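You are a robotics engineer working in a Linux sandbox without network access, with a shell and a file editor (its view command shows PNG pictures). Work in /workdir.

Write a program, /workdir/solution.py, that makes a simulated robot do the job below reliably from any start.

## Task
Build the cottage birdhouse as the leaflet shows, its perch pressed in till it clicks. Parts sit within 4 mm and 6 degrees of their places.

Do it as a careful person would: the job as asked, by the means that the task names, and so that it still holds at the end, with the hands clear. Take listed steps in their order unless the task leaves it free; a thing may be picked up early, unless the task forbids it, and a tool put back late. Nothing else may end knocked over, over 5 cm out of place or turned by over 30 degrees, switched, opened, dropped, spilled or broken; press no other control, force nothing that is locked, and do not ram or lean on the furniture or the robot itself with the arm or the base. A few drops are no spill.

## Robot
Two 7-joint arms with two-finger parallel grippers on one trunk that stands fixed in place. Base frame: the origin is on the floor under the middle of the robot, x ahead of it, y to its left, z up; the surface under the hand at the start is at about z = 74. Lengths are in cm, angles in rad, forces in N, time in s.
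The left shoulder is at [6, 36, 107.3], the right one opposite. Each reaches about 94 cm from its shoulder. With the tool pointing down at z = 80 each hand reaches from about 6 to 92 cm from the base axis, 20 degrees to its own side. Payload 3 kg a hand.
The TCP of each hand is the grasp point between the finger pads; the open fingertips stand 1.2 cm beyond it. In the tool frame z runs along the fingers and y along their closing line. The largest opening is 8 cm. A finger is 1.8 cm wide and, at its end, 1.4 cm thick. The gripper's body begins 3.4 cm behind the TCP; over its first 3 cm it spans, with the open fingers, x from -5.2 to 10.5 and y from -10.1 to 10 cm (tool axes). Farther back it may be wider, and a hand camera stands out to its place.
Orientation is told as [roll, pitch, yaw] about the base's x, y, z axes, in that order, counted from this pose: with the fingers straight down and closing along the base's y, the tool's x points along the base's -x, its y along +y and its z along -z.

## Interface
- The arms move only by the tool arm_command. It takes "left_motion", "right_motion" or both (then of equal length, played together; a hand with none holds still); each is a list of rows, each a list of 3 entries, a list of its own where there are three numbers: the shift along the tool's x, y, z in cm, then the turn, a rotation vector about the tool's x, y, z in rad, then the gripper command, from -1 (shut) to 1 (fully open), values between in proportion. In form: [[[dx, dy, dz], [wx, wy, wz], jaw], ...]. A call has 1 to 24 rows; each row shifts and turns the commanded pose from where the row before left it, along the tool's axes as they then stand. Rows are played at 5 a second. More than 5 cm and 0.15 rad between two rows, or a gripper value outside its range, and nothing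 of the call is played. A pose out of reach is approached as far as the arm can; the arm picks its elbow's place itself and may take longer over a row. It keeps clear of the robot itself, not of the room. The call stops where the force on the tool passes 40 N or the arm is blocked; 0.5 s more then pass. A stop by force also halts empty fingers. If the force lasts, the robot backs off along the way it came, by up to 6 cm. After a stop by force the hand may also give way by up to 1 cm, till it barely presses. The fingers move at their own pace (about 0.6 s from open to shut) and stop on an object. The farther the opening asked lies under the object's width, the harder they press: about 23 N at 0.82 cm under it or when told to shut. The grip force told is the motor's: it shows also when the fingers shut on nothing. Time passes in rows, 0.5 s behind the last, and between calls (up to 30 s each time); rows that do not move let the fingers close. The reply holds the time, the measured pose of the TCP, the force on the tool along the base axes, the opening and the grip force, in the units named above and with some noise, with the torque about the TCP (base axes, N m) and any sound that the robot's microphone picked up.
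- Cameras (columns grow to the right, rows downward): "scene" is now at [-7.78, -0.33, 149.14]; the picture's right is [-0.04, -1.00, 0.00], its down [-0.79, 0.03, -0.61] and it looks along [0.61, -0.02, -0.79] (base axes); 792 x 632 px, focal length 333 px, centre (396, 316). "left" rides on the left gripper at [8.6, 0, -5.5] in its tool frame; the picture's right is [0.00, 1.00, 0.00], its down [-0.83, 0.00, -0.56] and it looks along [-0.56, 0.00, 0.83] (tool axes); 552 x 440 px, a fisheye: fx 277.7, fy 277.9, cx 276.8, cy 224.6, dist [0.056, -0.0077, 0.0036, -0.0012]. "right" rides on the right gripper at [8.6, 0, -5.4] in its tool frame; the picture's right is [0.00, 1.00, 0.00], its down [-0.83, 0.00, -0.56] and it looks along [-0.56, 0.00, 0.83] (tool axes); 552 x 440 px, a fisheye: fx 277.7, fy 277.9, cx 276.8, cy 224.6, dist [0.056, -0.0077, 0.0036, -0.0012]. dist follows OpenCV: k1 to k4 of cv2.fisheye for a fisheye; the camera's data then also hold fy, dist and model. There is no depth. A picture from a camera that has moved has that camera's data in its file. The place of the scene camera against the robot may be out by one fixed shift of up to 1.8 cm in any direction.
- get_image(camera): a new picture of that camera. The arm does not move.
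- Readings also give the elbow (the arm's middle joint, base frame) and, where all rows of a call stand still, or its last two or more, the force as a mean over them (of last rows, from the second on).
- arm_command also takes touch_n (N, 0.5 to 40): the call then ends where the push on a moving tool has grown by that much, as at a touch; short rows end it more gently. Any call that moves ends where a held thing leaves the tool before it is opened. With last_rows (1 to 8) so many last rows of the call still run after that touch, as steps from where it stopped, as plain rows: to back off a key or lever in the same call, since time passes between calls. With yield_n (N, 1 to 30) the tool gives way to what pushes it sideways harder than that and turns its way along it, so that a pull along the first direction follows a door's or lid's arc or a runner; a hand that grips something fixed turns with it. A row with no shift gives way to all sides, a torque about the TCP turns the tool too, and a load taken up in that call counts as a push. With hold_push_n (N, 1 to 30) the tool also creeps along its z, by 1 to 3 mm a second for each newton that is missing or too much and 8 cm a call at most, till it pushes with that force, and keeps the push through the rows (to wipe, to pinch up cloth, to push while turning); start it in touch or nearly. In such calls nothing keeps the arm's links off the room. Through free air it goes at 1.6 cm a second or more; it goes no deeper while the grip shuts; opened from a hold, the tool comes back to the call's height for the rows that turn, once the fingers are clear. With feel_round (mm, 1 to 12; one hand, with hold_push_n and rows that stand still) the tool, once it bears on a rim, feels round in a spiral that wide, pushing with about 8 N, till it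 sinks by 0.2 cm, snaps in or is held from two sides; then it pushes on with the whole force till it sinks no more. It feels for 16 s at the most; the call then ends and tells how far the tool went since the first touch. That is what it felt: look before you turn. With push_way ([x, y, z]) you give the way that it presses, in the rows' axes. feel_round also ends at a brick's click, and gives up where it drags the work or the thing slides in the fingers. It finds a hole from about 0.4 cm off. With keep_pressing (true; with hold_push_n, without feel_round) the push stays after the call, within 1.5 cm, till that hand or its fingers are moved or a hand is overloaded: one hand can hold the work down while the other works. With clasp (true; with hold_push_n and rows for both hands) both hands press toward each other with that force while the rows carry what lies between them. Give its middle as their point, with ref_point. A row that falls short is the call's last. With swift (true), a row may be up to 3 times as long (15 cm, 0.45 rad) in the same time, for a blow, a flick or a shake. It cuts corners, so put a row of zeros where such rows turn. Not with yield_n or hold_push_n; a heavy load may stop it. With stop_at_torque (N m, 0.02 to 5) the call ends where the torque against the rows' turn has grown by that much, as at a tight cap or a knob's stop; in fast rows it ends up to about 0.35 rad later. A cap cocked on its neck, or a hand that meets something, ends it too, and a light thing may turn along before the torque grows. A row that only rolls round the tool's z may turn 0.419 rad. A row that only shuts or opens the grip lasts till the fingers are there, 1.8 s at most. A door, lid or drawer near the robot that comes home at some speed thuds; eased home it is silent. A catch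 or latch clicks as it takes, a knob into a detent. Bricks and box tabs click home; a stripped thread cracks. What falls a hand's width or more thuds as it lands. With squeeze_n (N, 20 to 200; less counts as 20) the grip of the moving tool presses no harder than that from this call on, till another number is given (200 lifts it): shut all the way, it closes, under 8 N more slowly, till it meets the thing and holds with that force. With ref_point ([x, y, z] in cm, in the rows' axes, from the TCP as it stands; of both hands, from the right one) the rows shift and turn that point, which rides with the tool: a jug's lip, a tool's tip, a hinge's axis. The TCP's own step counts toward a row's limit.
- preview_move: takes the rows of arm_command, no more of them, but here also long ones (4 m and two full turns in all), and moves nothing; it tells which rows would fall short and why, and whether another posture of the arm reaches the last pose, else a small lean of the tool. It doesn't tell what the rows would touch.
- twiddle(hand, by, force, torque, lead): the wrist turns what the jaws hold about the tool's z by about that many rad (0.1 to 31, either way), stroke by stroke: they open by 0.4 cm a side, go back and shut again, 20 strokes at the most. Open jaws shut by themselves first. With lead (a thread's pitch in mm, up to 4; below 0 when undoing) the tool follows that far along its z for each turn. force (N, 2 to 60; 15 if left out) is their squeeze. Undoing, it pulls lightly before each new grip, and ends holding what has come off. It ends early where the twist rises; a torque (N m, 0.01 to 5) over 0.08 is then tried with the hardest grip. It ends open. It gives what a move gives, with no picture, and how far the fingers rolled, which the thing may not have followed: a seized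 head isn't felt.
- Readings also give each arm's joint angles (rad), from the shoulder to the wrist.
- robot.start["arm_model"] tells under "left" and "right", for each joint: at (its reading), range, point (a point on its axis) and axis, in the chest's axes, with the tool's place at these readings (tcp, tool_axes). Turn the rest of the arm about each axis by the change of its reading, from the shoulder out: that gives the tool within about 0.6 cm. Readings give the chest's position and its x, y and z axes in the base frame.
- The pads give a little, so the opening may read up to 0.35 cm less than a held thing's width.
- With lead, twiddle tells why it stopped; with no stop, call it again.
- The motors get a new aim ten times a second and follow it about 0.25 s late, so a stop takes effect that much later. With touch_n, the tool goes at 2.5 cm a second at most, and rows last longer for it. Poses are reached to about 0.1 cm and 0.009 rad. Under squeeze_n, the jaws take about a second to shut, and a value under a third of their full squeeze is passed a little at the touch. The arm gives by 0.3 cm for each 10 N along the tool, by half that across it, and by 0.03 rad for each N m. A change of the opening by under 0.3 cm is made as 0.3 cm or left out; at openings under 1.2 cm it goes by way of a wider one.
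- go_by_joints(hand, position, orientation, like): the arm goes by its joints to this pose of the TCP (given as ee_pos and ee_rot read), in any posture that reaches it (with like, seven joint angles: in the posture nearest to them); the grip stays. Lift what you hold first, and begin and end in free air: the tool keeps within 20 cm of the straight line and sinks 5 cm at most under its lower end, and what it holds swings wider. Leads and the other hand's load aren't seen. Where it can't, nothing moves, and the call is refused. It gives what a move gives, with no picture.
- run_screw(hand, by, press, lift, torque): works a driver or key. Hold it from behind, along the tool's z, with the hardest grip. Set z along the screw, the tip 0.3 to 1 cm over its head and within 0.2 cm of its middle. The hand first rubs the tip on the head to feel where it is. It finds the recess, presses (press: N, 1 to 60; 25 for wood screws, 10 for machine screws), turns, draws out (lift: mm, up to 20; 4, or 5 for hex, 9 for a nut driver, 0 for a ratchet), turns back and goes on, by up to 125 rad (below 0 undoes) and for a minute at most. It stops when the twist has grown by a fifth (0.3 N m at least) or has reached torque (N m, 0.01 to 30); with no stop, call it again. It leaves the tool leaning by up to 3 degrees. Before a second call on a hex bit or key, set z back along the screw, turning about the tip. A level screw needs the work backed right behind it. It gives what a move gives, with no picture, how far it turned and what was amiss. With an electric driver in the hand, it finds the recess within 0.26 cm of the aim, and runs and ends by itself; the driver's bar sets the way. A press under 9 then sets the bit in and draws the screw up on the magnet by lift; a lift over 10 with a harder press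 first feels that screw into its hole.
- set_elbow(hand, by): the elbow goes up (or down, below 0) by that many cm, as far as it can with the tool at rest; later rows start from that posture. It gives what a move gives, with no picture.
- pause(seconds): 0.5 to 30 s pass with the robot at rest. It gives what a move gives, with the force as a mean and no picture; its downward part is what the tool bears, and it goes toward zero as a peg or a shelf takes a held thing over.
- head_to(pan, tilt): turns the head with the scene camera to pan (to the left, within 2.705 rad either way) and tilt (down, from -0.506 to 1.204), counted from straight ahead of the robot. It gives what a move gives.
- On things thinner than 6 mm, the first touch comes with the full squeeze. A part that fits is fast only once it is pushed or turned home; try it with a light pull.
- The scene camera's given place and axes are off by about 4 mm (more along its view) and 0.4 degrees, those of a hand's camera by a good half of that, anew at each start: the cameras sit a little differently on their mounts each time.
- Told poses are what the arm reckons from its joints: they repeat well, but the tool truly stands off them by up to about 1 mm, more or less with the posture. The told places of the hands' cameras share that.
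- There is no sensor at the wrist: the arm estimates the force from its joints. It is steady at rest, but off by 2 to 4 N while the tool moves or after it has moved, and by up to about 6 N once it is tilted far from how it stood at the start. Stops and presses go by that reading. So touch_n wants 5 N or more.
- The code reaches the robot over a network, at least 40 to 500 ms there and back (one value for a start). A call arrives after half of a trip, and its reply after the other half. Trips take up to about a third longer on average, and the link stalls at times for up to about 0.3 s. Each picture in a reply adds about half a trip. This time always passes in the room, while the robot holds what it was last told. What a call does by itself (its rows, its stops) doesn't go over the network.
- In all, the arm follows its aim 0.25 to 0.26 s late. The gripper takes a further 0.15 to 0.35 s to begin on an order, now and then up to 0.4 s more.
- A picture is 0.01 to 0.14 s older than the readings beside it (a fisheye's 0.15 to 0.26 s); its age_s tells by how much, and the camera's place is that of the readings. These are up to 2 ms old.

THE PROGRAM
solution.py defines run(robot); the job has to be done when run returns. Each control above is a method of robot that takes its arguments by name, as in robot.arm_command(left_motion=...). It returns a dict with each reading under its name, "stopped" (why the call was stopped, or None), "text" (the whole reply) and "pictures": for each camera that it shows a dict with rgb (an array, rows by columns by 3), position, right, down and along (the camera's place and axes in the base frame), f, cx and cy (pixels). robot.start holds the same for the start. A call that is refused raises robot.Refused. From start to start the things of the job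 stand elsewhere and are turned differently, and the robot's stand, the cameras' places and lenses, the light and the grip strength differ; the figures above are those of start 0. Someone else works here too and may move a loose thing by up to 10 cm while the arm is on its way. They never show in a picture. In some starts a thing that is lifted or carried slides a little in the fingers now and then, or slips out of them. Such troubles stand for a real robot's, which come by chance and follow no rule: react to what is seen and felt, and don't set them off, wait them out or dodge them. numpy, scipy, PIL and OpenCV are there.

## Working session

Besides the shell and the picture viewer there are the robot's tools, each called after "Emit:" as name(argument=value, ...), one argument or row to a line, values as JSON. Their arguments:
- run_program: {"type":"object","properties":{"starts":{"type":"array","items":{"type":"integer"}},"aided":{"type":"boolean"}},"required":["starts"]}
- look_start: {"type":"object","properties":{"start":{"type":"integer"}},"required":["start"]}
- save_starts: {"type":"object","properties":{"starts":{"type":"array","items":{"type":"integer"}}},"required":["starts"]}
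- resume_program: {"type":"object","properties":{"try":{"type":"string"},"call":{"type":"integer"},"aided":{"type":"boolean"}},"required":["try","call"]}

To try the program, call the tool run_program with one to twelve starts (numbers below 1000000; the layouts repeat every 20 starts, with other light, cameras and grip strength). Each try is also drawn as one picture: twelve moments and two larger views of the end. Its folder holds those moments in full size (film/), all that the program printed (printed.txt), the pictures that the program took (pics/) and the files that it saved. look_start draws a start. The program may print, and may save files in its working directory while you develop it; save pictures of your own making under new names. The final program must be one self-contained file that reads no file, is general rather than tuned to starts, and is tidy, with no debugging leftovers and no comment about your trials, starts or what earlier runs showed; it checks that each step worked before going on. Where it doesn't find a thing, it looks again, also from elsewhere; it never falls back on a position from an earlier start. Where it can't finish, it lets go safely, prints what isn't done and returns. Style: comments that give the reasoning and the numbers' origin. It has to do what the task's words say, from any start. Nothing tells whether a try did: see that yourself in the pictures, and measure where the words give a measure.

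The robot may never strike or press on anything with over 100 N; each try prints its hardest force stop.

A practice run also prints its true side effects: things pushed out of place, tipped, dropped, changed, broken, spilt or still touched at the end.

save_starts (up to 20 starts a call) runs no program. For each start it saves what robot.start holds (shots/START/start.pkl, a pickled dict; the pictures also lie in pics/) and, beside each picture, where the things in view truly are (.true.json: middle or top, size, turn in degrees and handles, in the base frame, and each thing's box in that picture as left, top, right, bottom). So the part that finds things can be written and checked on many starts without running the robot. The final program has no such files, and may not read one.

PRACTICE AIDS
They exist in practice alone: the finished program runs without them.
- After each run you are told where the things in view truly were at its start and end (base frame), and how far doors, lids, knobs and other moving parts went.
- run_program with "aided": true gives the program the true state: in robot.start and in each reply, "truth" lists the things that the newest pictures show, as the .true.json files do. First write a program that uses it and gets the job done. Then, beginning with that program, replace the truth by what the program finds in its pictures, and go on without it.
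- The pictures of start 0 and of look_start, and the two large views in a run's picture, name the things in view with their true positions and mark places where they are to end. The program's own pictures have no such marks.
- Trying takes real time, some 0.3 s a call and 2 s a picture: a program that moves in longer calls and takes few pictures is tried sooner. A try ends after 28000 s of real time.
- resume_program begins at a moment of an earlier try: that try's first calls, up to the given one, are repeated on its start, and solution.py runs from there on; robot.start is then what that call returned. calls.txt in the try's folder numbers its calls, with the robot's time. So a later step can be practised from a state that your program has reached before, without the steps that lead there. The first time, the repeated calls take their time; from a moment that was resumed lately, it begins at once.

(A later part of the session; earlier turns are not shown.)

```bash
cd /workdir && cat src/50_arm.py
```

```text
# ----------------------------------------------------------------------------------------------------------- arms

CAMERA = shift(8.565, 0, -5.445) @ turn(Y, -34.23 * DEG) @ turn(Z, 90 * DEG)   # a hand's camera, in the tool's frame


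def heading(T):
    """The yaw of a tool pose in the sense of tool_at, read from its closing line."""
    return np.arctan2(-T[0, 1], T[1, 1])


class Chain:
    """An arm's joints. For each small step the robot changes them as little as it can, so its posture can be foreseen."""

    # Balls that cover wrist and forearm: how far out along the sixth axis, how far back along the fifth, and radius.
    BALLS = np.array([(0, 0, 5.8), (8, 0, 5.5), (7.5, 9, 4.5), (5, 17, 5), (0, 22, 6.5), (0, 30, 6.5), (0, 38, 7)])

    def __init__(self, model, chest, sign):
        self.at, self.range, self.sign = np.array(model['at']), np.array(model['range']), sign
        points, axes = carry(chest, model['point']), unit(np.array(model['axis'])) @ chest[:3, :3].T
        self.shoulder = points[0]
        self.lines = np.stack([np.column_stack([points, np.ones(7)]), np.column_stack([axes, np.zeros(7)])], axis=-1)
        self.twists = np.zeros((7, 4, 4))
        self.twists[:, :3, :3], self.twists[:, :3, 3] = np.cross(np.eye(3), axes[:, None]), np.cross(points, axes)
        self.tool = chest @ frame(model['tcp'], model['tool_axes'])

    def forward(self, q):
        """The tool's pose, a point on each joint's axis, and that axis."""
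        angle = (q - self.at)[:, None, None]
        turns = np.eye(4) + np.sin(angle) * self.twists + (1 - np.cos(angle)) * self.twists @ self.twists
        frames = np.array(list(itertools.accumulate(turns, np.matmul)))
        lines = frames @ self.lines
        return frames[-1] @ self.tool, lines[:, :3, 0], lines[:, :3, 1]

    def balls(self, q):
        _, points, axes = self.forward(q)
        return points[4] + self.sign * self.BALLS[:, :2] @ [-axes[5], axes[4]]   # one arm mirrors the other

    def slack(self, q):
        """How far the joints are from their stops. With the elbow under 0.65 rad the arm is within 3 mm of stretched."""
        return min((q - self.range[:, 0]).min(), (self.range[:, 1] - q).min(), q[3] - 0.65)

    def strain(self, q):
        """Near a stop, or with the wrist stretched straight, the arm follows its aim less well. This is a price for it."""
        return 12 * max(0.3 - self.slack(q), 0.4 - abs(q[5]), 0)

    def follow(self, q, poses):
        """The joint angles at each of the poses, which lie close together, or None if the arm can't go through them."""
        track = []
        for T in poses:
            for _ in range(10):              # Newton's steps; near a singular posture it takes several short ones
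                U, points, axes = self.forward(q)
                J = np.hstack([np.cross(axes, U[:3, 3] - points) / 100, axes])
                R = T[:3, :3] @ U[:3, :3].T
                error = np.concatenate([(T - U)[:3, 3] / 100, (R - R.T)[[2, 0, 1], [1, 2, 0]] / 2])
                change = J @ np.linalg.solve(J.T @ J + 1e-6 * np.eye(6), error)
                size = np.abs(change).max()
                q = q + change / max(size / 0.2, 1)
                if size < 0.05:
                    break
            if size >= 0.05 or self.slack(q) < -0.15:
                return None
            track.append(q)
        return track


def blend(A, B, share, winding=0):
    """The pose at that share of the way from A to B. The heading changes for itself, so that a level thing stays
    level; it goes the short way round, or with `winding` the long one."""
    a, b = heading(A), heading(B)
    swing = wrap(b - a)
    first = turn(Z, -a) @ A
    T = turn(Z, a + share * (swing - winding * np.copysign(2 * np.pi, swing))) @ first
    T = T @ turn(rotvec(inv(first) @ turn(Z, -b) @ B), share)
    T[:3, 3] = A[:3, 3] + share * (B[:3, 3] - A[:3, 3])
    return T


def extent(A, B):
    """The length of the way from A to B, and how far it turns at the most."""
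    a, b = heading(A), heading(B)
    return apart(A, B)[0], abs(wrap(b - a)) + apart(turn(Z, -a) @ A, turn(Z, -b) @ B)[1]


def stations(path, length=5.0, angle=0.25):
    """Poses along a path, after its first one, that much apart at the most."""
    counts = [1 + int(max(np.divide(extent(A, B), (length, angle)))) for A, B in zip(path, path[1:])]
    return [blend(A, B, k / n) for A, B, n in zip(path, path[1:], counts) for k in range(1, n + 1)]


# A way from one pose to another: its corners, (pose, joint angles) all along the part where it crosses over things, the
# joint angles at its end, and the strain on the joints.
Arch = collections.namedtuple('Arch', 'path crossing joints strain')


class Arm:
    """One arm with its hand. `aim` mirrors the commanded pose, from which the robot counts each row."""

    def __init__(self, robot, side):
        self.robot, self.side, self.reply = robot, side, robot.start
        self.sign = 1 if side == 'left' else -1
        self.aim, self.jaw = self.pose, 1.0
        self.mount = np.eye(4)               # correction of the camera's told place, found on the base
        self.load, self.width = None, 0.0    # the thing that it holds, and the opening that this leaves
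        self.calibrated, self.settled = False, True
        self.clicks = 0                      # how often a click was heard while it moved or waited
        chest = frame(robot.start['chest position'], robot.start['chest axes'])
        self.chain, self.postures = Chain(robot.start['arm_model'][side], chest, self.sign), {}
        # It waits off to its side, where its camera overlooks half the table and the scene camera sees past it.
        self.lookout = tool_at((47, 46 * self.sign, 110), -15 * DEG * self.sign, 22 * DEG)
        # The postures in which it may set out from there: the elbow straight up, or swung in or out by 30 to 50 degrees.
        seeds = [np.array([1.3 * side, -swing, -1.2 * side, 2.1, -0.6 * side * swing, 1.6, 0.6 * side * swing])
                 for side, swing in ((0, 0), (-1, 0.45), (1, 0.5), (-1, 0.75), (1, 0.8))]
        self.homes = [self.chain.follow(q, stations([self.chain.forward(q)[0], self.lookout]))[-1] for q in seeds]

    def note(self, reply):
        self.reply = reply
        self.clicks += any(line.startswith('heard') and ('snap' in line or 'click' in line)
                           for line in reply['text'].split('\n'))

    def reading(self, name):
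        return np.array(self.reply[f'{self.side}_{name}'], float)

    @property
    def pose(self):
        T = shift(*self.reading('ee_pos'))
        T[:3, :3] = Rotation.from_euler('xyz', self.reading('ee_rot')).as_matrix() @ DOWN[:3, :3]
        return T

    @property
    def opening(self):
        return round(float(self.reading('grip_width')), 1)

    @property
    def joints(self):
        return self.reading('joint angles')

    def lifted(self, T, height):
        """T, raised to `height` as far as the arm reaches. By its model, the wrist's middle lies 20.7 behind the TCP
        and 8.8 aside, and gets 72 from the shoulder."""
        for rise in np.arange(height - T[2, 3], 0, -1.0):
            wrist = carry(raised(T, rise), (0, 0, -20.7)) - self.chain.shoulder
            if np.linalg.norm(wrist - 8.8 * unit(wrist - T[:3, 2] * (wrist @ T[:3, 2]))) < 71:
                return raised(T, rise)
        return T

    def arch(self, q, start, goal, height):
        """The way up from `start`, across at `height` and down to `goal`, or None. It turns the short way round,
        unless the last joint gets near its stop and the long way is better."""
        A, B, best = self.lifted(start, height), self.lifted(goal, height), None
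        for winding in (0, 1):
            if winding and (best and best.strain < 1.2 or abs(wrap(heading(B) - heading(A))) < 60 * DEG):
                break
            M = self.lifted(blend(A, B, 0.5, winding), height)
            path = [A, B] if max(apart(M, blend(A, B, 0.5))) < 0.5 else [A, M, B]
            up, across, down = stations([start, A]), stations(path), stations([B, goal])
            track = self.chain.follow(q, up + across + down)
            if track:
                strain = max(12 * (0.3 - min(map(self.chain.slack, track[len(up):]))), self.chain.strain(track[-1]))
                if best is None or strain < best.strain - 0.6:
                    best = Arch(path, list(zip(across, track[len(up):])), track[-1], strain)
        return best

    def posture(self, T, home=0):
        """The joint angles in which the arm would come down to T from its lookout, or None if it would be cramped."""
        key = T.round(2).tobytes(), home
        if key not in self.postures:
            arch = self.arch(self.homes[home], self.lookout, T, T[2, 3] + 8)
            self.postures[key] = arch.joints if arch and arch.strain < 3 else None
        return self.postures[key]

    def rows(self, poses):
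        """One row for each pose, and the commanded pose after them."""
        rows, aim = [], self.aim
        for T in poses:
            d = inv(aim) @ T
            d = np.r_[d[:3, 3].round(2), rotvec(d).round(4)]       # the robot takes shifts in steps of 0.01 cm
            rows.append([d[:3].tolist(), d[3:].tolist(), self.jaw])
            aim = aim @ step(d)
        return {f'{self.side}_motion': rows}, aim

    def go_home(self, home):
        """Goes by its joints to the lookout, and into one of its postures there."""
        angles = Rotation.from_matrix(self.lookout[:3, :3] @ DOWN[:3, :3]).as_euler('xyz')
        self.reply = self.robot.go_by_joints(hand=self.side, position=self.lookout[:3, 3].tolist(),
                                             orientation=angles.tolist(), like=self.homes[home].tolist())
        self.aim, self.settled = self.pose if self.reply['stopped'] else self.lookout, False

    def play(self, poses, **options):
        """Sends one row for each pose. Returns why the call was stopped, or None."""
        rows, aim = self.rows(poses)
        self.note(self.robot.arm_command(**rows, **options))
        self.aim, self.settled = self.pose if self.reply['stopped'] else aim, False
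        if self.load and ('left the tool' in (self.reply['stopped'] or '') or self.opening < self.width - 0.45):
            thing, self.load = self.load, None
            thing.put(thing.pose)
            raise Lost(thing, 'has slipped out of the fingers')
        return self.reply['stopped']

    def glide(self, T, speed, **options):
        """Goes straight to T at `speed` cm a row at most, easing in and out. Returns why it was stopped, or None."""
        start, (distance, angle) = self.aim, extent(self.aim, T)
        rows = max(distance / speed, angle / (0.032 * max(speed, 1)))
        calls = max(1, int(np.ceil(rows / 19)))
        n = int(np.ceil(rows / calls))
        pace = np.array([0.3, 0.7] + [1.0] * (n - 2) + [0.6, 0.3, 0.1] if n >= 2 else [0.5, 0.5])
        for call in range(calls):
            stopped = self.play([blend(start, T, s) for s in (call + np.cumsum(pace) / pace.sum()) / calls], **options)
            if stopped:
                return stopped
        return None

    def go(self, T, speed=4.0, slack=0.5, **options):
        """A move that has to arrive within `slack`."""
        for _ in range(2):
            stopped = self.glide(T, speed, **options) if max(apart(self.aim, T)) > 0.005 else None
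            distance, angle = apart(self.pose, T)
            if distance > 0.5 or angle > 0.05:
                self.aim = self.pose
            if stopped or distance < slack and angle < slack / 10:
                break
        if stopped or distance > slack or angle > slack / 10:
            raise Trouble(f'the {self.side} hand fell {distance:.1f} cm and {angle:.2f} rad short: {stopped}')

    def settle(self, T):
        """A fine move. The arm leaves out turns under 0.009 rad, so the last row is made a larger one."""
        self.glide(T @ turn(Z, 0.035), 1.0)
        self.play([T, T])

    def feel(self, way, length, speed, force):
        """Moves along `way` till it has gone `length` or meets `force`. Returns how much is left of that length."""
        goal = self.pose[:3, 3] + length * way
        self.glide(shift(*(length * way)) @ self.aim, speed, touch_n=force)
        return (goal - self.pose[:3, 3]) @ way

    def feel_round(self, way, force):
        """Lets the robot push along `way` and feel for a hole in a spiral, 4 mm wide."""
        self.play([self.aim] * 3, hold_push_n=force, feel_round=4, push_way=(way @ self.aim[:3, :3]).round(3).tolist())
        self.aim = self.pose

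    def set_jaws(self, opening):
        """Sets the opening, in cm, for the rows to come; 0 shuts the jaws with their full force."""
        self.jaw = float(np.clip(opening / 4 - 1, -1, 1))

    def grip(self, opening):
        self.set_jaws(opening)
        self.play([self.aim] * 4)            # the jaws take up to 0.75 s to begin and 0.6 s to travel

    def look(self):
        if not self.settled:                 # the picture is up to 0.26 s old, so the arm has to have rested that long
            self.note(self.robot.pause(seconds=0.5))
            self.settled = True
        view = View(self.robot.get_image(camera=self.side)['pictures'][self.side])
        # The camera's axes are told more finely than the tool's, but its place may be 2 mm off the arm's reckoning.
        view.arm, view.tool = self, view.pose @ inv(CAMERA)
        view.tool[:3, 3] = self.pose[:3, 3]
        view.pose = view.tool @ CAMERA @ self.mount
        view.screens = [(fingers(self.opening), view.tool), (PALM, view.tool)]
        return view

    def eye_on(self, point, distance, yaw, lean):
        """The tool pose from which the camera has `point` in the middle of its picture."""
        T = tool_at((0, 0, 0), yaw, lean)
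        return shift(*(point - carry(T @ CAMERA, (0, 0, distance)))) @ T
```

```bash
cd /workdir && cat src/20_kit.py; cat dev/tools.py dev/hook.py dev/mk.py dev/sum.sh dev/log.sh
```

```text
# -------------------------------------------------------------------------------------------------------- the kit
# All sizes were measured in close pictures of the parts.

FRONT = turn(X, 90 * DEG)                    # a face that looks along -y, with its outline in x and z
SLOPE = np.tan(40 * DEG)                     # pitch of the gables and the roof
HALF_TURNS, QUARTER_TURNS, ANY_TURN = ([turn(Z, 2 * np.pi * k / n) for k in range(n)] for n in (2, 4, 12))

# The base, about the middle of its top. Its front, with the cake and the fences, is toward -y.
HOUSE = shift(0, 2.5, 0)                     # middle of the house and of the nest's hole
CAKE_HOLE = shift(0, -7.7, 0)
SOCKETS = [shift(x, y, 0) for y in (7.5, -2.5) for x in (5.5, -5.5)]
SLOTS = [shift(x, -8.3, 0) for x in (6.0, -6.0)]
BASE = Shape('base', [box(-10, 10, -10.3, 10.3, -BLOCK, 0)], marks=[
    (np.eye(4), rectangle(20, 20.6), 'G', 1), (HOUSE, ring(2.29, 48), 'G', -1), (CAKE_HOLE, ring(1.59, 36), 'G', -1),
    *[(T, rectangle(1.3, 1.3), 'G', -1) for T in SOCKETS], *[(T, rectangle(6.1, 0.7), 'G', -1) for T in SLOTS]],
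    colour='green')
# It is too wide for the jaws, so they reach into its two round holes and hold the wood between them.
BASE.grasps = [Grasp(tool_at((0, -3.05, 0.05), yaw), 6.56, 7.9) for yaw in (0, np.pi)]

# The cake and the plug, about the middle of their feet. The fingertips stay above the depth of their holes.
WELL = 1.4


def stub(radius):
    """A cylinder 3 cm high with chamfers of 1 mm."""
    return [np.vstack([prism(ring(radius), 0.1, 2.9), prism(ring(radius - 0.1), 0, 3)])]


CAKE = Shape('seed cake', stub(1.5), 'yellow warm', [(shift(z=3), ring(1.12), 'white', 1)], turns=ANY_TURN, spacing=0.15)
CAKE.patches = [('yellow', [prism(ring(1.5, 12), 0, 3)]), ('seed', [prism(ring(1.3, 12), 2.9, 3)])]
CAKE.grasps = [Grasp(tool_at((0, 0, 2.85), 0), 3.0, 4.6)]
PLUG = Shape('nest plug', stub(2.2), 'warm', [(shift(z=3), ring(1.92), 'R', -1)], turns=ANY_TURN)
PLUG.patches = [('cork', [prism(ring(2.2, 12), 0, 3)]), ('peat', [prism(ring(1.8, 12), 2.9, 3)])]
PLUG.grasps = [Grasp(tool_at((0, 0, 2.85), 0), 4.4, 6.0)]

# A post, about the middle of its shoulder: a core that runs on as the tenon, and four ribs with grooves between.
POST_TOP, TENON = 10.6, 1.2
POST = Shape('corner post', [box(-0.6, 0.6, -0.6, 0.6, -TENON, POST_TOP)] + [
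    box(0.35 * x, 1.1 * x, 0.35 * y, 1.1 * y, 0, POST_TOP) for x in (-1, 1) for y in (-1, 1)],
    'white', colour='white', turns=QUARTER_TURNS)
POST.grasps = [Grasp(tool_at((0, 0, POST_TOP - 1.5), 0), 2.2, 3.6)]

# The walls, about the middle of their feet, with their faces toward -y and +y.
PEAK = 16.2


def wall(half, *top):
    """A wall's plate, from half its width and the right half of its top. Its lower corners are chamfered."""
    side = [(half - 0.2, 0), (half, 0.2), *top]
    return plate(side + [(-x, z) for x, z in side], -0.3, 0.3)


GABLE_PLATE = wall(4.85, (4.85, PEAK - 4.85 * SLOPE), (0, PEAK))
GABLE = Shape('gable wall', [GABLE_PLATE], 'blue', colour='blue', turns=HALF_TURNS)
GABLE.grasps = [Grasp(tool_at((0, 0, PEAK - 2.1), 0), 0.6, 2.6)]
BOSS = shift(0, -1.2, 6.0)                   # mouth of the perch's hole, in the boss on the entrance wall
ENTRANCE = Shape('entrance wall', [GABLE_PLATE, carry(BOSS, plate(ring(1.0, 20), 0, 1.0))], ['blue', 'R'],
                 [(BOSS @ FRONT, ring(0.35, 12), 'R', -1)])
ENTRANCE.patches = [('blue', [GABLE_PLATE])]
ENTRANCE.grasps = [Grasp(T @ GABLE.grasps[0].tool, 0.6, 2.6) for T in HALF_TURNS]
WINDOW = Shape('window wall', [wall(4.35, (4.35, 11))], 'blue', colour='blue', turns=HALF_TURNS)
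# Next to the taller entrance wall in the rack, the hand's body has to lie along the slope of that wall's gable.
WINDOW.grasps = [Grasp(tool_at((0, 0, 9.7), 0), 0.6, 2.6),
                 Grasp(tool_at((-2.2, 0, 10.9), 0, -40 * DEG), 0.6, 2.6, cost=2),
                 Grasp(tool_at((2.2, 0, 10.9), 0, 40 * DEG), 0.6, 2.6, cost=4)]

# A fence, likewise. Held by its edges it faces the camera; the lean keeps the hand's body off the perch, and
# the inner finger stays 2.5 mm above the cake.
SLOT_DEPTH = 1.4
PICKET = np.array([(-0.525, 1.8), (0.525, 1.8), (0.525, 5.1), (0, 5.7), (-0.525, 5.1)])
FENCE = Shape('picket fence', [plate(PICKET + (x, 0), -0.3, 0.3) for x in (-2.475, -0.825, 0.825, 2.475)] + [
    np.vstack([box(-3, 3, -0.3, 0.3, 0.1, 1.85), box(-3, 3, -0.2, 0.2, 0, 0.1)])], 'white', colour='white',
    turns=HALF_TURNS, extras=[box(-2.9, 2.9, -0.15, 0.15, 3.8, 4.5)], spacing=0.2)
FENCE.grasps = [Grasp(tool_at((0, 0, 4.7), 90 * DEG, -lean * DEG), 6.0, 7.2, cost=abs(lean - 20) / 5)
                for lean in (20, 28)]

# The perch, about the middle of its shoulder, with the tenon toward +y. It is eight-sided. The hand has to lean back
# from the wall so that its camera clears the gable; the pads' lowest corners then come to 0.12 above the table.
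PERCH_HALF, PERCH_TENON = 0.6, 0.8
PERCH = Shape('perch', [plate(ring(0.65, 8), -3.8, 0), plate(ring(0.35, 16), -0.1, PERCH_TENON)], 'R warm dark',
              colour='wood', spacing=0.15)
PERCH.grasps = [Grasp(tool_at((0, -2.4, 1.0), -90 * DEG, 45 * DEG), 1.2, 2.8)]
PERCH.handles = [Grasp(tool_at((0, -1.9, 0.78), yaw * DEG), 1.2, 2.6) for yaw in (90, -90)] + [
    Grasp(tool_at((0, -1.5, 0.78), yaw * DEG), 4.6, 6.2, cost=2) for yaw in (0, 180)]

# The roof, about the hole in the top of its ridge, which runs along y.
ROOF_HIGH, ROOF_THICK = 10.0, 2.65           # from the ridge's top to the eaves, and to the top of the hollow under it
RIDGE = box(-0.9, 0.9, -7.5, 7.5, -2.45, 0)
SLABS = [plate([(0, -ROOF_THICK), (8.45 * s, -ROOF_HIGH), (8.9 * s, -9.45), (0, -1.7)], -7.5, 7.5) for s in (-1, 1)]
ROOF = Shape('roof', [RIDGE, *SLABS], ['white', 'red', 'red'], [(np.eye(4), ring(0.35, 12), 'G', -1)], turns=HALF_TURNS)
ROOF.patches = [('red', SLABS), ('white', [RIDGE])]
ROOF.grasps = [Grasp(tool_at((0, 0, -0.6), 90 * DEG), 1.8, 3.4)]

# The finch, about the foot of its collar, with its head toward +x and its peg toward -z.
PEG = 1.3
FINCH_BODY = [ellipsoid((0, 0, 1.85), (1.78, 0.9, 1.22)), ellipsoid((1.35, 0, 3.35), (0.82, 0.82, 0.82)),
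              ellipsoid((-2.05, 0, 2.65), (1.0, 0.45, 0.36))]
FINCH = Shape('finch', FINCH_BODY + [prism(ring(0.7, 16), 0, 0.8), prism(ring(0.3, 12), -PEG, 0.1)],
              ['yellow unblue'] * 3 + ['R unblue'] * 2, spacing=0.15)
FINCH.patches = [('yellow', FINCH_BODY)]
# It lies on a flank and is held from head to tail, at its longest: the jaws squeeze it out if they are 5 mm off that.
# A hand that leans toward its back by 45 degrees has it upright when it leans the other way.
ON_FLANK = [turn(X, roll * DEG) for roll in (90, -90)]
FINCH.grasps = [Grasp(shift(-0.35, 0, 2.45) @ inv(T) @ tool_at((0, -0.2 * side, 0.7), -90 * side * DEG, 45 * DEG), 4.75, 6.4)
                for T, side in zip(ON_FLANK, (1, -1))]
# If it has come to rest on breast and peg, it is held by its flanks, and the hand halves that tilt.
ON_BREAST = turn(Y, 63 * DEG)
FINCH.grasps.append(Grasp(tool_at((0, 0, 1.95), 0, -32 * DEG), 1.8, 3.4))
# Just to move it, it may also be held from peg to back.
FINCH.handles = [Grasp(shift(*point) @ inv(T) @ tool_at((0, 0, 0.45), (yaw + half) * DEG), width, width + 1.6, cost)
                 for half in (0, 180) for point, turns, yaw, width, cost in (
                     ((-0.35, 0, 2.45), ON_FLANK, 90, 4.75, 0), ((-0.1, 0, 1.4), ON_FLANK, 0, 5.4, 2),
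                     ((-0.2, 0, 2.1), [ON_BREAST], 0, 1.8, 0)) for T in turns]
# Once it stands on the ridge it is turned from above, by its flanks.
FINCH_TWIST = [Grasp(tool_at((0, 0, 2.3), yaw), 1.8, 3.4) for yaw in (0, np.pi)]

# The room that the finished house takes up, in the base's frame.
HOUSE_SPACE = Shape('house', [BASE.corners, box(-9, 9, -9, 10, 0, 19)])

FINCH.rests = [FINCH.resting(T) for T in ON_FLANK] + [shift(z=TABLE + 1.1) @ ON_BREAST]
FINCH.mistakes = [about((0, 0, 1.85), turn(axis, np.pi)) for axis in (X, Y, Z)]
PERCH.mistakes = [about((0, y, 0), turn(Z, np.pi)) for y in (-1.5, -1.9)]
CAKE.mistakes = PLUG.mistakes = [about((0, 0, 1.5), turn(Y, np.pi))]
POST.mistakes = [about((0, 0, POST_TOP / 2), turn(Y, np.pi))]
for part, tumbles in ((CAKE, (2 * Y, 4 * Y)), (PLUG, (2 * Y, 4 * Y)), (POST, (2 * Y, 4 * Y)), (FENCE, (2 * X, 2 * Y)),
                      (WINDOW, (2 * X, 2 * Y, 4 * Y)), (GABLE, (2 * X, 2 * Y)), (ENTRANCE, (-2 * X, 2 * X, 2 * Y, -2 * Y))):
    part.falls = [part.resting(turn(axis, 45 * DEG)) for axis in tumbles]


def rack(name, outline, stock):
    """A wooden rack, about its middle on the table, with the (shape, pose) of each part that stands in it."""
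    block = box(*outline, 0, BLOCK)
    shape = Shape(name, [block], marks=[(shift(z=BLOCK), np.array(outline)[[[0, 2], [1, 2], [1, 3], [0, 3]]], 'R', 1)])
    shape.patches = [('rack', [block]), (stock[0][0].patches[0][0], [carry(T, part.corners) for part, T in stock])]
    shape.stock = stock
    return shape


POST_RACK = rack('rack of the posts', (-2.5, 2.5, -11.5, 11.5), [(POST, shift(0, y, 2.1)) for y in (-8.7, -2.9, 2.9, 8.7)])
WALL_RACK = rack('rack of the walls', (-6.1, 6.1, -11.5, 11.5), [
    (part, shift(0, y, 0.8)) for part, y in ((WINDOW, -9), (WINDOW, -3), (ENTRANCE, 3), (GABLE, 9))])
FENCE_RACK = rack('rack of the fences', (-4.15, 10.7, -4.75, 4.75), [(FENCE, shift(0, y, 0.6)) for y in (-2.6, 2.6)])

FENCE_RACK.mistakes = HALF_TURNS[1:]

# The leaflet faces the robot and leans back from its foot by 30 degrees. The table stands square to the robot.
LEAFLET = Shape('leaflet', [prism([(0, 0), (15, 0), (15, 27), (0, 0.5)], -21, 21)[:, [2, 0, 1]]], colour='white')
LEAFLET.yaws = np.array([-100, -90, -80]) * DEG
TABLE_SIZE = (72, 126)

# The hand, in the tool's frame (z along the fingers): body, the box on one side, camera and its stalk, wrist.
HAND_SOLIDS = [np.vstack([box(-1.9, 1.9, -10.1, 10.1, -11.2, -3.4), box(-3.2, 3.2, -3.2, 3.2, -11.2, -9.0)]),
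               box(-5.2, -2.5, -1.8, 1.8, -8.5, -4.8),
               plate([(7.4, -6.7), (9.7, -5.2), (11.4, -7.3), (9.2, -8.9)], -1.5, 1.5),
               plate([(2.5, -9.4), (8.5, -7.0), (8.5, -8.2), (2.5, -10.6)], -0.6, 0.6),
               prism(ring(5.0, 12), -26, -11.2)]
HAND, PALM = Shape('hand', HAND_SOLIDS), Shape('palm', HAND_SOLIDS[:1])


@functools.lru_cache(maxsize=None)
def fingers(opening):
    """Each finger is a straight end with the pad, and a root that slants outward."""
    end = box(-0.9, 0.9, 0, 1.4, -1.0, 1.2)
    root = np.vstack([box(-0.95, 0.95, 0.7, 1.5, -1.0, -0.9), box(-1.05, 1.05, 1.0, 2.65, -3.5, -3.0)])
    return Shape('fingers', [(s + [0, opening / 2, 0]) * [1, side, 1] for side in (-1, 1) for s in (end, root)])


def handles(shape, points, yaws, width, back):
    """Ways to hold a shape only to move it: at each point from all round the closing line, as far as the hand's body
    clears it. The TCP stays `back` short of the point, which keeps the fingertips off what the shape lies on."""
    tools = [tool_at(point, yaw * DEG, lean * DEG) @ shift(z=-back)
             for point in points for yaw in yaws for lean in range(-180, 180, 45)]
    return [Grasp(T, width, min(width + 1.6, 7.4)) for T in tools if gap(HAND, T, shape, np.eye(4), 1) > 0.3]


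# A hand that leans by 45 degrees, first one way and then the other, gives a thing a quarter turn. Its fingertips then
# reach 1.5 below the TCP.
CAKE.handles = CAKE.grasps + handles(CAKE, [(0, 0, 1.5)], [0], 3.0, 0.3)
PLUG.handles = PLUG.grasps + handles(PLUG, [(0, 0, 1.5)], [0], 4.4, 0.3)
POST.handles = handles(POST, [(0, 0, z) for z in (POST_TOP - 2, 6, 2)], [0], 2.2, 0.75)
FENCE.handles = FENCE.grasps + handles(FENCE, [(0, 0, 3.0)], [90], 6.0, 1.8) + handles(FENCE, [(0, 0, 3.0)], [90], 6.0, 1.0)
for part, half, eaves, yaws in ((WINDOW, 4.35, 11, [0]), (GABLE, 4.85, 12, [0]), (ENTRANCE, 4.85, 12, [0, 180])):
    rim = [(side * (half - 1.4), 0, z) for side in (-1, 1) for z in (eaves - 1.4, eaves / 2, 1.4)]
    part.handles = part.grasps + handles(part, rim, yaws, 0.6, 0)
import sys,glob,pickle,json,os,time
sys.path.insert(0,'/workdir/dev')
from geo import load,rect
from sheet import sheet
for _f in sorted(glob.glob('/workdir/src/*.py')): exec(compile(open(_f).read(),_f,'exec'))
np.set_printoptions(precision=3,suppress=True,linewidth=160)
def draw(sightings,poses=None,k=3,pad=25,gain=1.2,rot=True):
    s0=sightings[0]; uv=np.vstack([s.uv for s in sightings])
    h,w=s0.view.rgb.shape[:2]
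    if len(uv)==0: uv=np.array([[0,0],[w,h]])
    x0,y0=np.maximum(uv.min(0)-pad,0).astype(int); x1,y1=np.minimum(uv.max(0)+pad,[w,h]).astype(int)
    if k>20: k=k/max(x1-x0,y1-y0)
    im=np.clip(s0.view.rgb[y0:y1,x0:x1,::-1]*gain,0,255).astype('uint8'); im=cv2.resize(im,None,fx=k,fy=k,interpolation=cv2.INTER_CUBIC)
    for i,s in enumerate(sightings):
        p=s.uv if poses is None else s.view.pixels(carry(poses[i],s.points))
        if not hasattr(s,'seen'): continue
        m=((p-s.seen)*s.normal).sum(1)
        for q,f,e in zip(p,s.found,m):
            c=(0,255,0) if f and abs(e)<.5 else (0,200,255) if f and abs(e)<1 else (0,0,255)
            cv2.circle(im,tuple(np.round(((q-[x0,y0]+.5)*k-.5)*16).astype(int)),16,c,-1,cv2.LINE_AA,4)
    return cv2.rotate(im,cv2.ROTATE_180) if rot and s0.view.dist is not None else im
def rundir(run,start=None): return glob.glob('/workdir/runs/%03d_start%s'%(run,'*' if start is None else start))[0]
def views(run,start=None,mounts=None):
    d=rundir(run,start); L=pickle.load(open(d+'/views.pkl','rb'))
    fs=[f for f in glob.glob(d+'/pics/*.png') if 'scene' not in f and not os.path.basename(f).startswith('000')]
    fs.sort(key=lambda f:int(os.path.basename(f).split('_')[0])); fs=fs[len(fs)-len(L):] if len(fs)>len(L) else fs
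    out=[]
    for l,f in zip(L,fs):
        v=View(dict(l['pic'],rgb=cv2.imread(f)[:,:,::-1])); m=l['mount'] if mounts is None else mounts[l['side']]
        v.tool=v.pose@inv(CAMERA); v.tool[:3,3]=l['pose'][:3,3]; v.pose=v.tool@CAMERA@(np.eye(4) if m is None else m); v.screens=[(fingers(round(l['opening'],1)),v.tool),(PALM,v.tool)]
        v.log=l; v.file=f; v.side=l['side']; v.n=len(out); out.append(v)
    return out
def truth(start):
    t=json.load(open(f'/workdir/shots/{start%20}/pics/000_scene.true.json'))['things']; o={}
    for x in t:
        n=x['name'].split()[-1] if 'wall' not in x['name'] else x['name'].split()[0]; c=x['centre']; F=lambda z:flat(c[0],c[1],z,x['yaw']*DEG)
        T={'base':F(76.2),'plug':F(74),'cake':F(74),'post':F(76.1),'window':F(74.8),'gable':F(74.8),'entrance':F(74.8)@shift(0,.45,0),'fence':F(74.6),'roof':F(84),
           'finch':F(74.9)@turn(X,90*DEG)@shift(.1,0,-1.4),'perch':F(74.6)@shift(0,1.5,0)}[n]
        if n=='finch' and x['tilt']<80: T=F(c[2])@turn(Y,x['tilt']*DEG)@shift(.1,0,-1.4)
        o.setdefault(n,[]).append(T)
    return o
def ortho(v,T,xr,yr,ppc=20,gain=1.3,tick=1):
    xs=np.arange(xr[0],xr[1],1/ppc); ys=np.arange(yr[1],yr[0],-1/ppc); XX,YY=np.meshgrid(xs,ys)
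    uv=v.project(carry(T,np.stack([XX,YY,0*XX],-1))).astype('float32')
    im=np.clip(cv2.remap(v.rgb[:,:,::-1].copy(),uv[...,0],uv[...,1],cv2.INTER_CUBIC)*gain,0,255).astype('uint8')
    if tick:
        for x in np.arange(np.ceil(xr[0]/tick)*tick,xr[1],tick):
            u=int(round((x-xr[0])*ppc)); cv2.putText(im,'%g'%x,(u+1,10),0,.35,(0,255,255),1)
            for y in np.arange(np.ceil(yr[0]/tick)*tick,yr[1],tick): cv2.drawMarker(im,(u,int(round((yr[1]-y)*ppc))),(255,255,0),cv2.MARKER_CROSS,3)
        for y in np.arange(np.ceil(yr[0]/tick)*tick,yr[1],tick): cv2.putText(im,'%g'%y,(0,int(round((yr[1]-y)*ppc))-1),0,.35,(0,255,255),1)
    return im

_SHAPES={s.name:s for s in list(globals().values()) if isinstance(s,Shape)}
class FakeArm:
    def __init__(s,side,pose): s.side,s.pose,s.aim=side,pose,pose
def bench_at(v,cls=None):
    """the job's state when view v was taken"""
    st=v.log['state']; b=(cls or Job).__new__(cls or Job)
    b.arms=b.left,b.right=[FakeArm(sd,v.tool if sd==v.side else d['aim']) for sd,d in zip(('left','right'),st['arms'])]
    b.things=[Thing(_SHAPES[n],T) for n,T,_ in st['things']]
    ob=lambda h: None if h is None else getattr(b,h) if isinstance(h,str) else b.things[h]
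    for t,(_,_,h) in zip(b.things,st['things']): t.holder=ob(h)
    for t,T in zip(b.things,st.get('seats',())): t.seat=T
    for a,d in zip(b.arms,st['arms']): a.load=ob(d['load']); a.look=lambda:v
    b.__dict__.update(st['extra']); b.base=(b.every(BASE) or [None])[0]; v.arm=getattr(b,v.side)
    return b
def last(only=None,**k):
    S,P,_,_=_DBG['align']; i=[j for j in range(len(S)) if only is None or j in only]
    return draw([S[j] for j in i],[P[j] for j in i],**k)
def oldviews(run,mounts,w={'left':(0.006,-.005,-.036),'right':(-.189,-.135,.043)},opening=8.0):
    out=[]
    for f in sorted(glob.glob(rundir(run)+'/pics/*.png')):
        n=os.path.basename(f)[:-4]; side=n.split('_')[1]
        if side=='scene' or n.startswith('000'): continue
        v=View(load(run,n)); v.tool=shift(*-np.array(w[side]))@v.pose@inv(CAMERA); v.pose=v.tool@CAMERA@mounts[side]
        v.screens=[(fingers(opening),v.tool),(PALM,v.tool)]; v.side=side; v.n=n; out.append(v)
    return out
def faces(shape,pose,vs,screens=(),spread=(.2,.2,.02,.002,.002,.03),reaches=(8,5,3,3),dist=32,show=True,sig=.15):
    """multi-view pose fit, then an offset for each face; returns pose, views used"""
    vs=[v for v in vs if np.linalg.norm(v.pose[:3,3]-carry(pose,shape.middle))<dist and v.shows(v.project(carry(pose,shape.middle)),40)]
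    F=shift(*carry(pose,shape.middle)); mv=lambda x:F@step(x)@inv(F)@pose
    x,su=align([(v,shape,v.screens+list(screens)) for v in vs],lambda x:[inv(v.pose)@mv(x) for v in vs],spread,reaches)
    S,P,_,_=_DBG['align']; print(shape.name,[v.n for v in vs],x,su.round(2))
    keys={}; rows=[]
    for i,(s,T) in enumerate(zip(S,P)):
        if not len(s.points): continue
        m=s.misses(T); base=s.view.pixels(carry(T,s.points))
        for j,k in enumerate(s.k):
            if not s.found[j]: continue
            n1,n2,p=shape.face1[k],shape.face2[k],shape.points[k]; D=np.linalg.pinv(np.array([n1,n2])); r={}
            for n,d,second in ((n1,D[:,0],0),(n2,D[:,1],1)):
                key=(*(n.round(2)+0.),round(n@p,2))
                if shape.mark[k] and second and np.abs(n).max()<.999: key=('ring',round(shape.mark[k]))
                elif 1e-3<abs(n[np.abs(n).argsort()[1]]) and len(shape.solids[0].normals)>12: key=('round',round(n@p,2))
                r[keys.setdefault(key,len(keys))]=(s.view.pixels(carry(T,p+.01*d))-base[j])@s.normal[j]/.01
            rows.append((r,m[j],s.weight[j],s.sign[j]))
    A=np.zeros((len(rows),len(keys)+1)); b=np.array([r[1] for r in rows]); w0=np.array([r[2] for r in rows])
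    for i,r in enumerate(rows):
        for k,v in r[0].items(): A[i,k]=v
        A[i,-1]=r[3]
    d=np.zeros(A.shape[1]); pri=np.diag(np.r_[np.full(len(keys),sig**-2.),.1**-2])
    for sc in (3,2,1,.7,.7):
        w=w0/(1+((b+A@d)/sc)**2)**2; H=A.T@(w[:,None]*A)+pri; d=np.linalg.solve(H,-A.T@(w*b))
    sd=np.sqrt(np.diag(np.linalg.inv(H)))
    if show: print('  ',*[f'{tuple(float(q) if not isinstance(q,str) else q for q in k)}:{d[i]:+.2f}' for k,i in sorted(keys.items(),key=lambda t:str(t[0])) if sd[i]<.03],'bias %.2f'%d[-1])
    return mv(x),S,P
DBG=_DBG
if os.path.exists('/workdir/view/a.png'): os.remove('/workdir/view/a.png')
class OffRobot:
    def __init__(s,k): s.start=pickle.load(open(f'/workdir/shots/{k%20}/start.pkl','rb'))
def offline(k):
    """a Job that knows the truth of a layout; leaflet and table from the start's scene picture"""
    r=OffRobot(k); j=Job(r); t=truth(k)
    for a in j.arms: a.aim=a.lookout; a.reaches=lambda *p:True; a.reply=dict(a.reply); a.reply[a.side+'_joint angles']=a.homes[0]
    ref={BASE:t['base'][0],ROOF:t['roof'][0],WALL_RACK:t['window'][1]@shift(0,3,-.8),POST_RACK:t['post'][1]@shift(0,2.9,-2.1),FENCE_RACK:t['fence'][0]@shift(0,2.6,-.6),CAKE:t['cake'][0],FINCH:t['finch'][0],PLUG:t['plug'][0],PERCH:t['perch'][0]}
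    for sh,T in ref.items():
        th=Thing(sh,T); j.things+=[th]+[Thing(p,U,th) for p,U in sh.stock]
    j.base=j.things[0]; f=f'/workdir/dev/cache_leaf{k%20}.pkl'
    if not os.path.exists(f):
        sc=View(r.start['pictures']['scene']); j.set_head_right.__func__
        x,su=align([(sc,BASE,[])],lambda x:[inv(shift(*x)@sc.pose)@j.base.pose],[1,1,1],(10,8,5,3,2)); sc.pose=shift(*x)@sc.pose
        j.table=Search(sc).table(); pickle.dump((j.table,j.seek(LEAFLET,[sc],j.things)),open(f,'wb'))
    j.table,L=pickle.load(open(f,'rb'))
    if L is not None: j.things.append(Thing(LEAFLET,L))
    return j
def plan_view(j,extra=(),k=3):
    im=np.full((100*k,160*k,3),255,'uint8'); px=lambda P:np.int32(np.c_[80-P[:,1],115-P[:,0]]*k)
    cv2.rectangle(im,*map(tuple,px(j.table).tolist()),(180,200,220),-1)
    for sh,T,c in [(t.shape,t.pose,(0,0,0)) for t in j.things]+list(extra):
        for s in sh.solids: cv2.polylines(im,[cv2.convexHull(px(carry(T,s.corners)))],True,c,1)
    return im


# ---- development hook: records every view, saves the state after each step, resumes
import pickle as _pk, base64 as _b64, traceback as _tb, time as _time
_LOG = []; _CALLS = []
import builtins as _bi
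_TXT = open('log.txt', 'w')
def dbg(*a): _bi.print('   .', *a, file=_TXT, flush=True)
def print(*a):
    _bi.print(*a, file=_TXT, flush=True)
    if not str(a[0]).startswith('=='): _bi.print(*[str(x)[:110] for x in a])
_SHAPES = {s.name: s for s in globals().values() if isinstance(s, Shape)}
_JOB = []
def _state(job):
    ix = lambda h: None if h is None else h.side if isinstance(h, Arm) else job.things.index(h)
    extra = {k: v for k, v in job.__dict__.items() if k not in ('robot', 'things', 'left', 'right', 'arms', 'base') and not callable(v)}
    return dict(things=[(t.name, t.local.copy(), ix(t.holder)) for t in job.things], extra=extra, seats=[t.seat for t in job.things],
                arms=[dict(aim=a.aim.copy(), jaw=a.jaw, calibrated=a.calibrated, width=a.width, mount=a.mount, load=ix(a.load)) for a in job.arms])
def _restore(job, st):
    job.things = [Thing(_SHAPES[n], T) for n, T, _ in st['things']]
    ob = lambda h: None if h is None else getattr(job, h) if isinstance(h, str) else job.things[h]
    for t, (_, _, h) in zip(job.things, st['things']): t.holder = ob(h)
    for t, T in zip(job.things, st.get('seats', ())): t.seat = T
    for a, d in zip(job.arms, st['arms']): a.__dict__.update(d, load=ob(d['load']))
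    job.__dict__.update(st['extra']); job.base = (job.every(BASE) or [None])[0]
class _Robot:
    def __init__(s, r): s.r, s.n, s.start, s.last = r, 0, r.start, r.start
    def __getattr__(s, k):
        if k == 'Refused': return s.r.Refused
        def f(**a):
            s.n += 1; s.last = getattr(s.r, k)(**a)
            if k == 'get_image': s.image = s.last
            else: _CALLS.append((s.n, k, a, {q: x for q, x in s.last.items() if q not in ('pictures', 'truth') and (q != 'text' or k != 'arm_command' or len(x) < 3000)}))
            t = s.last.get('text', '')
            if s.last.get('stopped') or 'sound' in t.lower() or 'heard' in t.lower():
                dbg('call', s.n, k, 'stopped:', s.last.get('stopped'), '|', [l[:150] for l in t.split('\n') if ('sound' in l.lower() or 'heard' in l.lower()) and 'truth' not in l])
            return s.last
        return f
_look0 = Arm.look
def _look(self):
    v = _look0(self); r = self.robot.image
    v.n = len(_LOG); v.truth = r.get('truth')
    _LOG.append(dict(side=self.side, pic={k: x for k, x in r['pictures'][self.side].items() if k != 'rgb'}, opening=self.opening, mount=self.mount,
                     aim=self.aim, pose=self.pose, call=self.robot.n, truth=v.truth, state=_state(_JOB[0]) if _JOB else None))
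    return v
Arm.look = _look
def _save(): _pk.dump(_LOG, open('views.pkl', 'wb')); _pk.dump(_CALLS, open('calls.pkl', 'wb'))
np.set_printoptions(precision=3, suppress=True, linewidth=160)
_FROM, _TO, _STATE, _CALL0 = None, None, None, 0
def _dev_run(robot):
    robot = _Robot(robot)
    robot.n = _CALL0
    job = Job(robot); _JOB.append(job); states = {}
    if _STATE: _restore(job, _pk.loads(_b64.b64decode(_STATE)))
    steps = job.steps(); names = [n for n, _ in steps]
    ix = lambda k: [i for i, n in enumerate(names) if k in n][0]; lo = ix(_FROM) if _FROM else 0; hi = ix(_TO) + 1 if _TO else len(names)
    def wrap_step(name, action):
        def f():
            print('==', name, 'call', robot.n, 'clock', job.left.reply['clock'], job.right.reply['clock'], 'cpu', round(_time.process_time()))
            if name not in states and robot.n:
                job.left.reply = job.right.reply = robot.pause(seconds=0.5)
                states[name] = dict(call=robot.n, state=_state(job)); _pk.dump(states, open('states.pkl', 'wb'))
            action()
        return name, f
    try:
        steps = [wrap_step(*s) for s in steps[lo:hi]]
        if hi < len(names): steps.append(wrap_step(names[hi], lambda: None))
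        if hasattr(job, 'work'): job.work(steps)
        else:
            for _, f in steps: f()
    except Exception:
        _bi.print(_tb.format_exc()[-900:])
    finally: _save()
def run(robot): _dev_run(robot)
# mk.py [-f STEP RUNDIR] [-t STEP] [extra files]: dev build; with -f prints the call to resume from
import sys,pickle,base64,subprocess,glob
a=sys.argv[1:]; out=''
if '-f' in a:
    k=a.index('-f'); step,run=a[k+1:k+3]; del a[k:k+3]
    d=glob.glob('/workdir/runs/%s*'%run)[0]; s=[v for k,v in pickle.load(open(d+'/states.pkl','rb')).items() if step in k][0]
    out+=f'_FROM={step!r}; _CALL0={s["call"]}; _STATE={base64.b64encode(pickle.dumps(s["state"]))!r}\n'
    print('resume',d.split('/')[-1],'call',s['call'],[l for l in open(d+'/calls.txt') if l.startswith('%d '%s['call'])])
if '-t' in a:
    k=a.index('-t'); out+=f'_TO={a[k+1]!r}\n'; del a[k:k+2]
open('/workdir/dev/_cfg.py','w').write(out)
subprocess.run(['/workdir/build.sh','dev/_cfg.py',*a])
#!/bin/bash
# sum.sh RUNPREFIX: one line a step
for d in /workdir/runs/$1*; do echo "# $(basename $d)"; grep -v " fit \|line_up\|changed by as much\| rel \| calib\| width \| press " $(ls $d/log.txt $d/printed.txt 2>/dev/null|head -1) | sed 's/^   \. //; s/ call \([0-9]*\) clock.*/ @\1/; s/\(left [-0-9.]*\) \[.*/\1/; s/corner post/post/g; s/ wall//g; s/  */ /g; s/arm_command stopped: //; s/; the commanded pose is now the measured one//' | cut -c1-${2:-130} | tr '\n' ';' | sed 's/==/|/g'; echo; done
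#!/bin/bash
# log.sh RUNPREFIX FROMSTEP [N]: compact log
d=$(ls -d /workdir/runs/$1*|head -1); f=$(ls $d/log.txt $d/printed.txt 2>/dev/null|head -1)
awk "/^== $2/{p=1} p" $f | grep -v "changed by as much" | sed 's/corner post/post/g; s/ wall//g; s/rack of the //; s/^   \. //; s/0\.\([0-9]\)/.\1/g; s/  */ /g' | cut -c1-${4:-170} | head -${3:-60}
```

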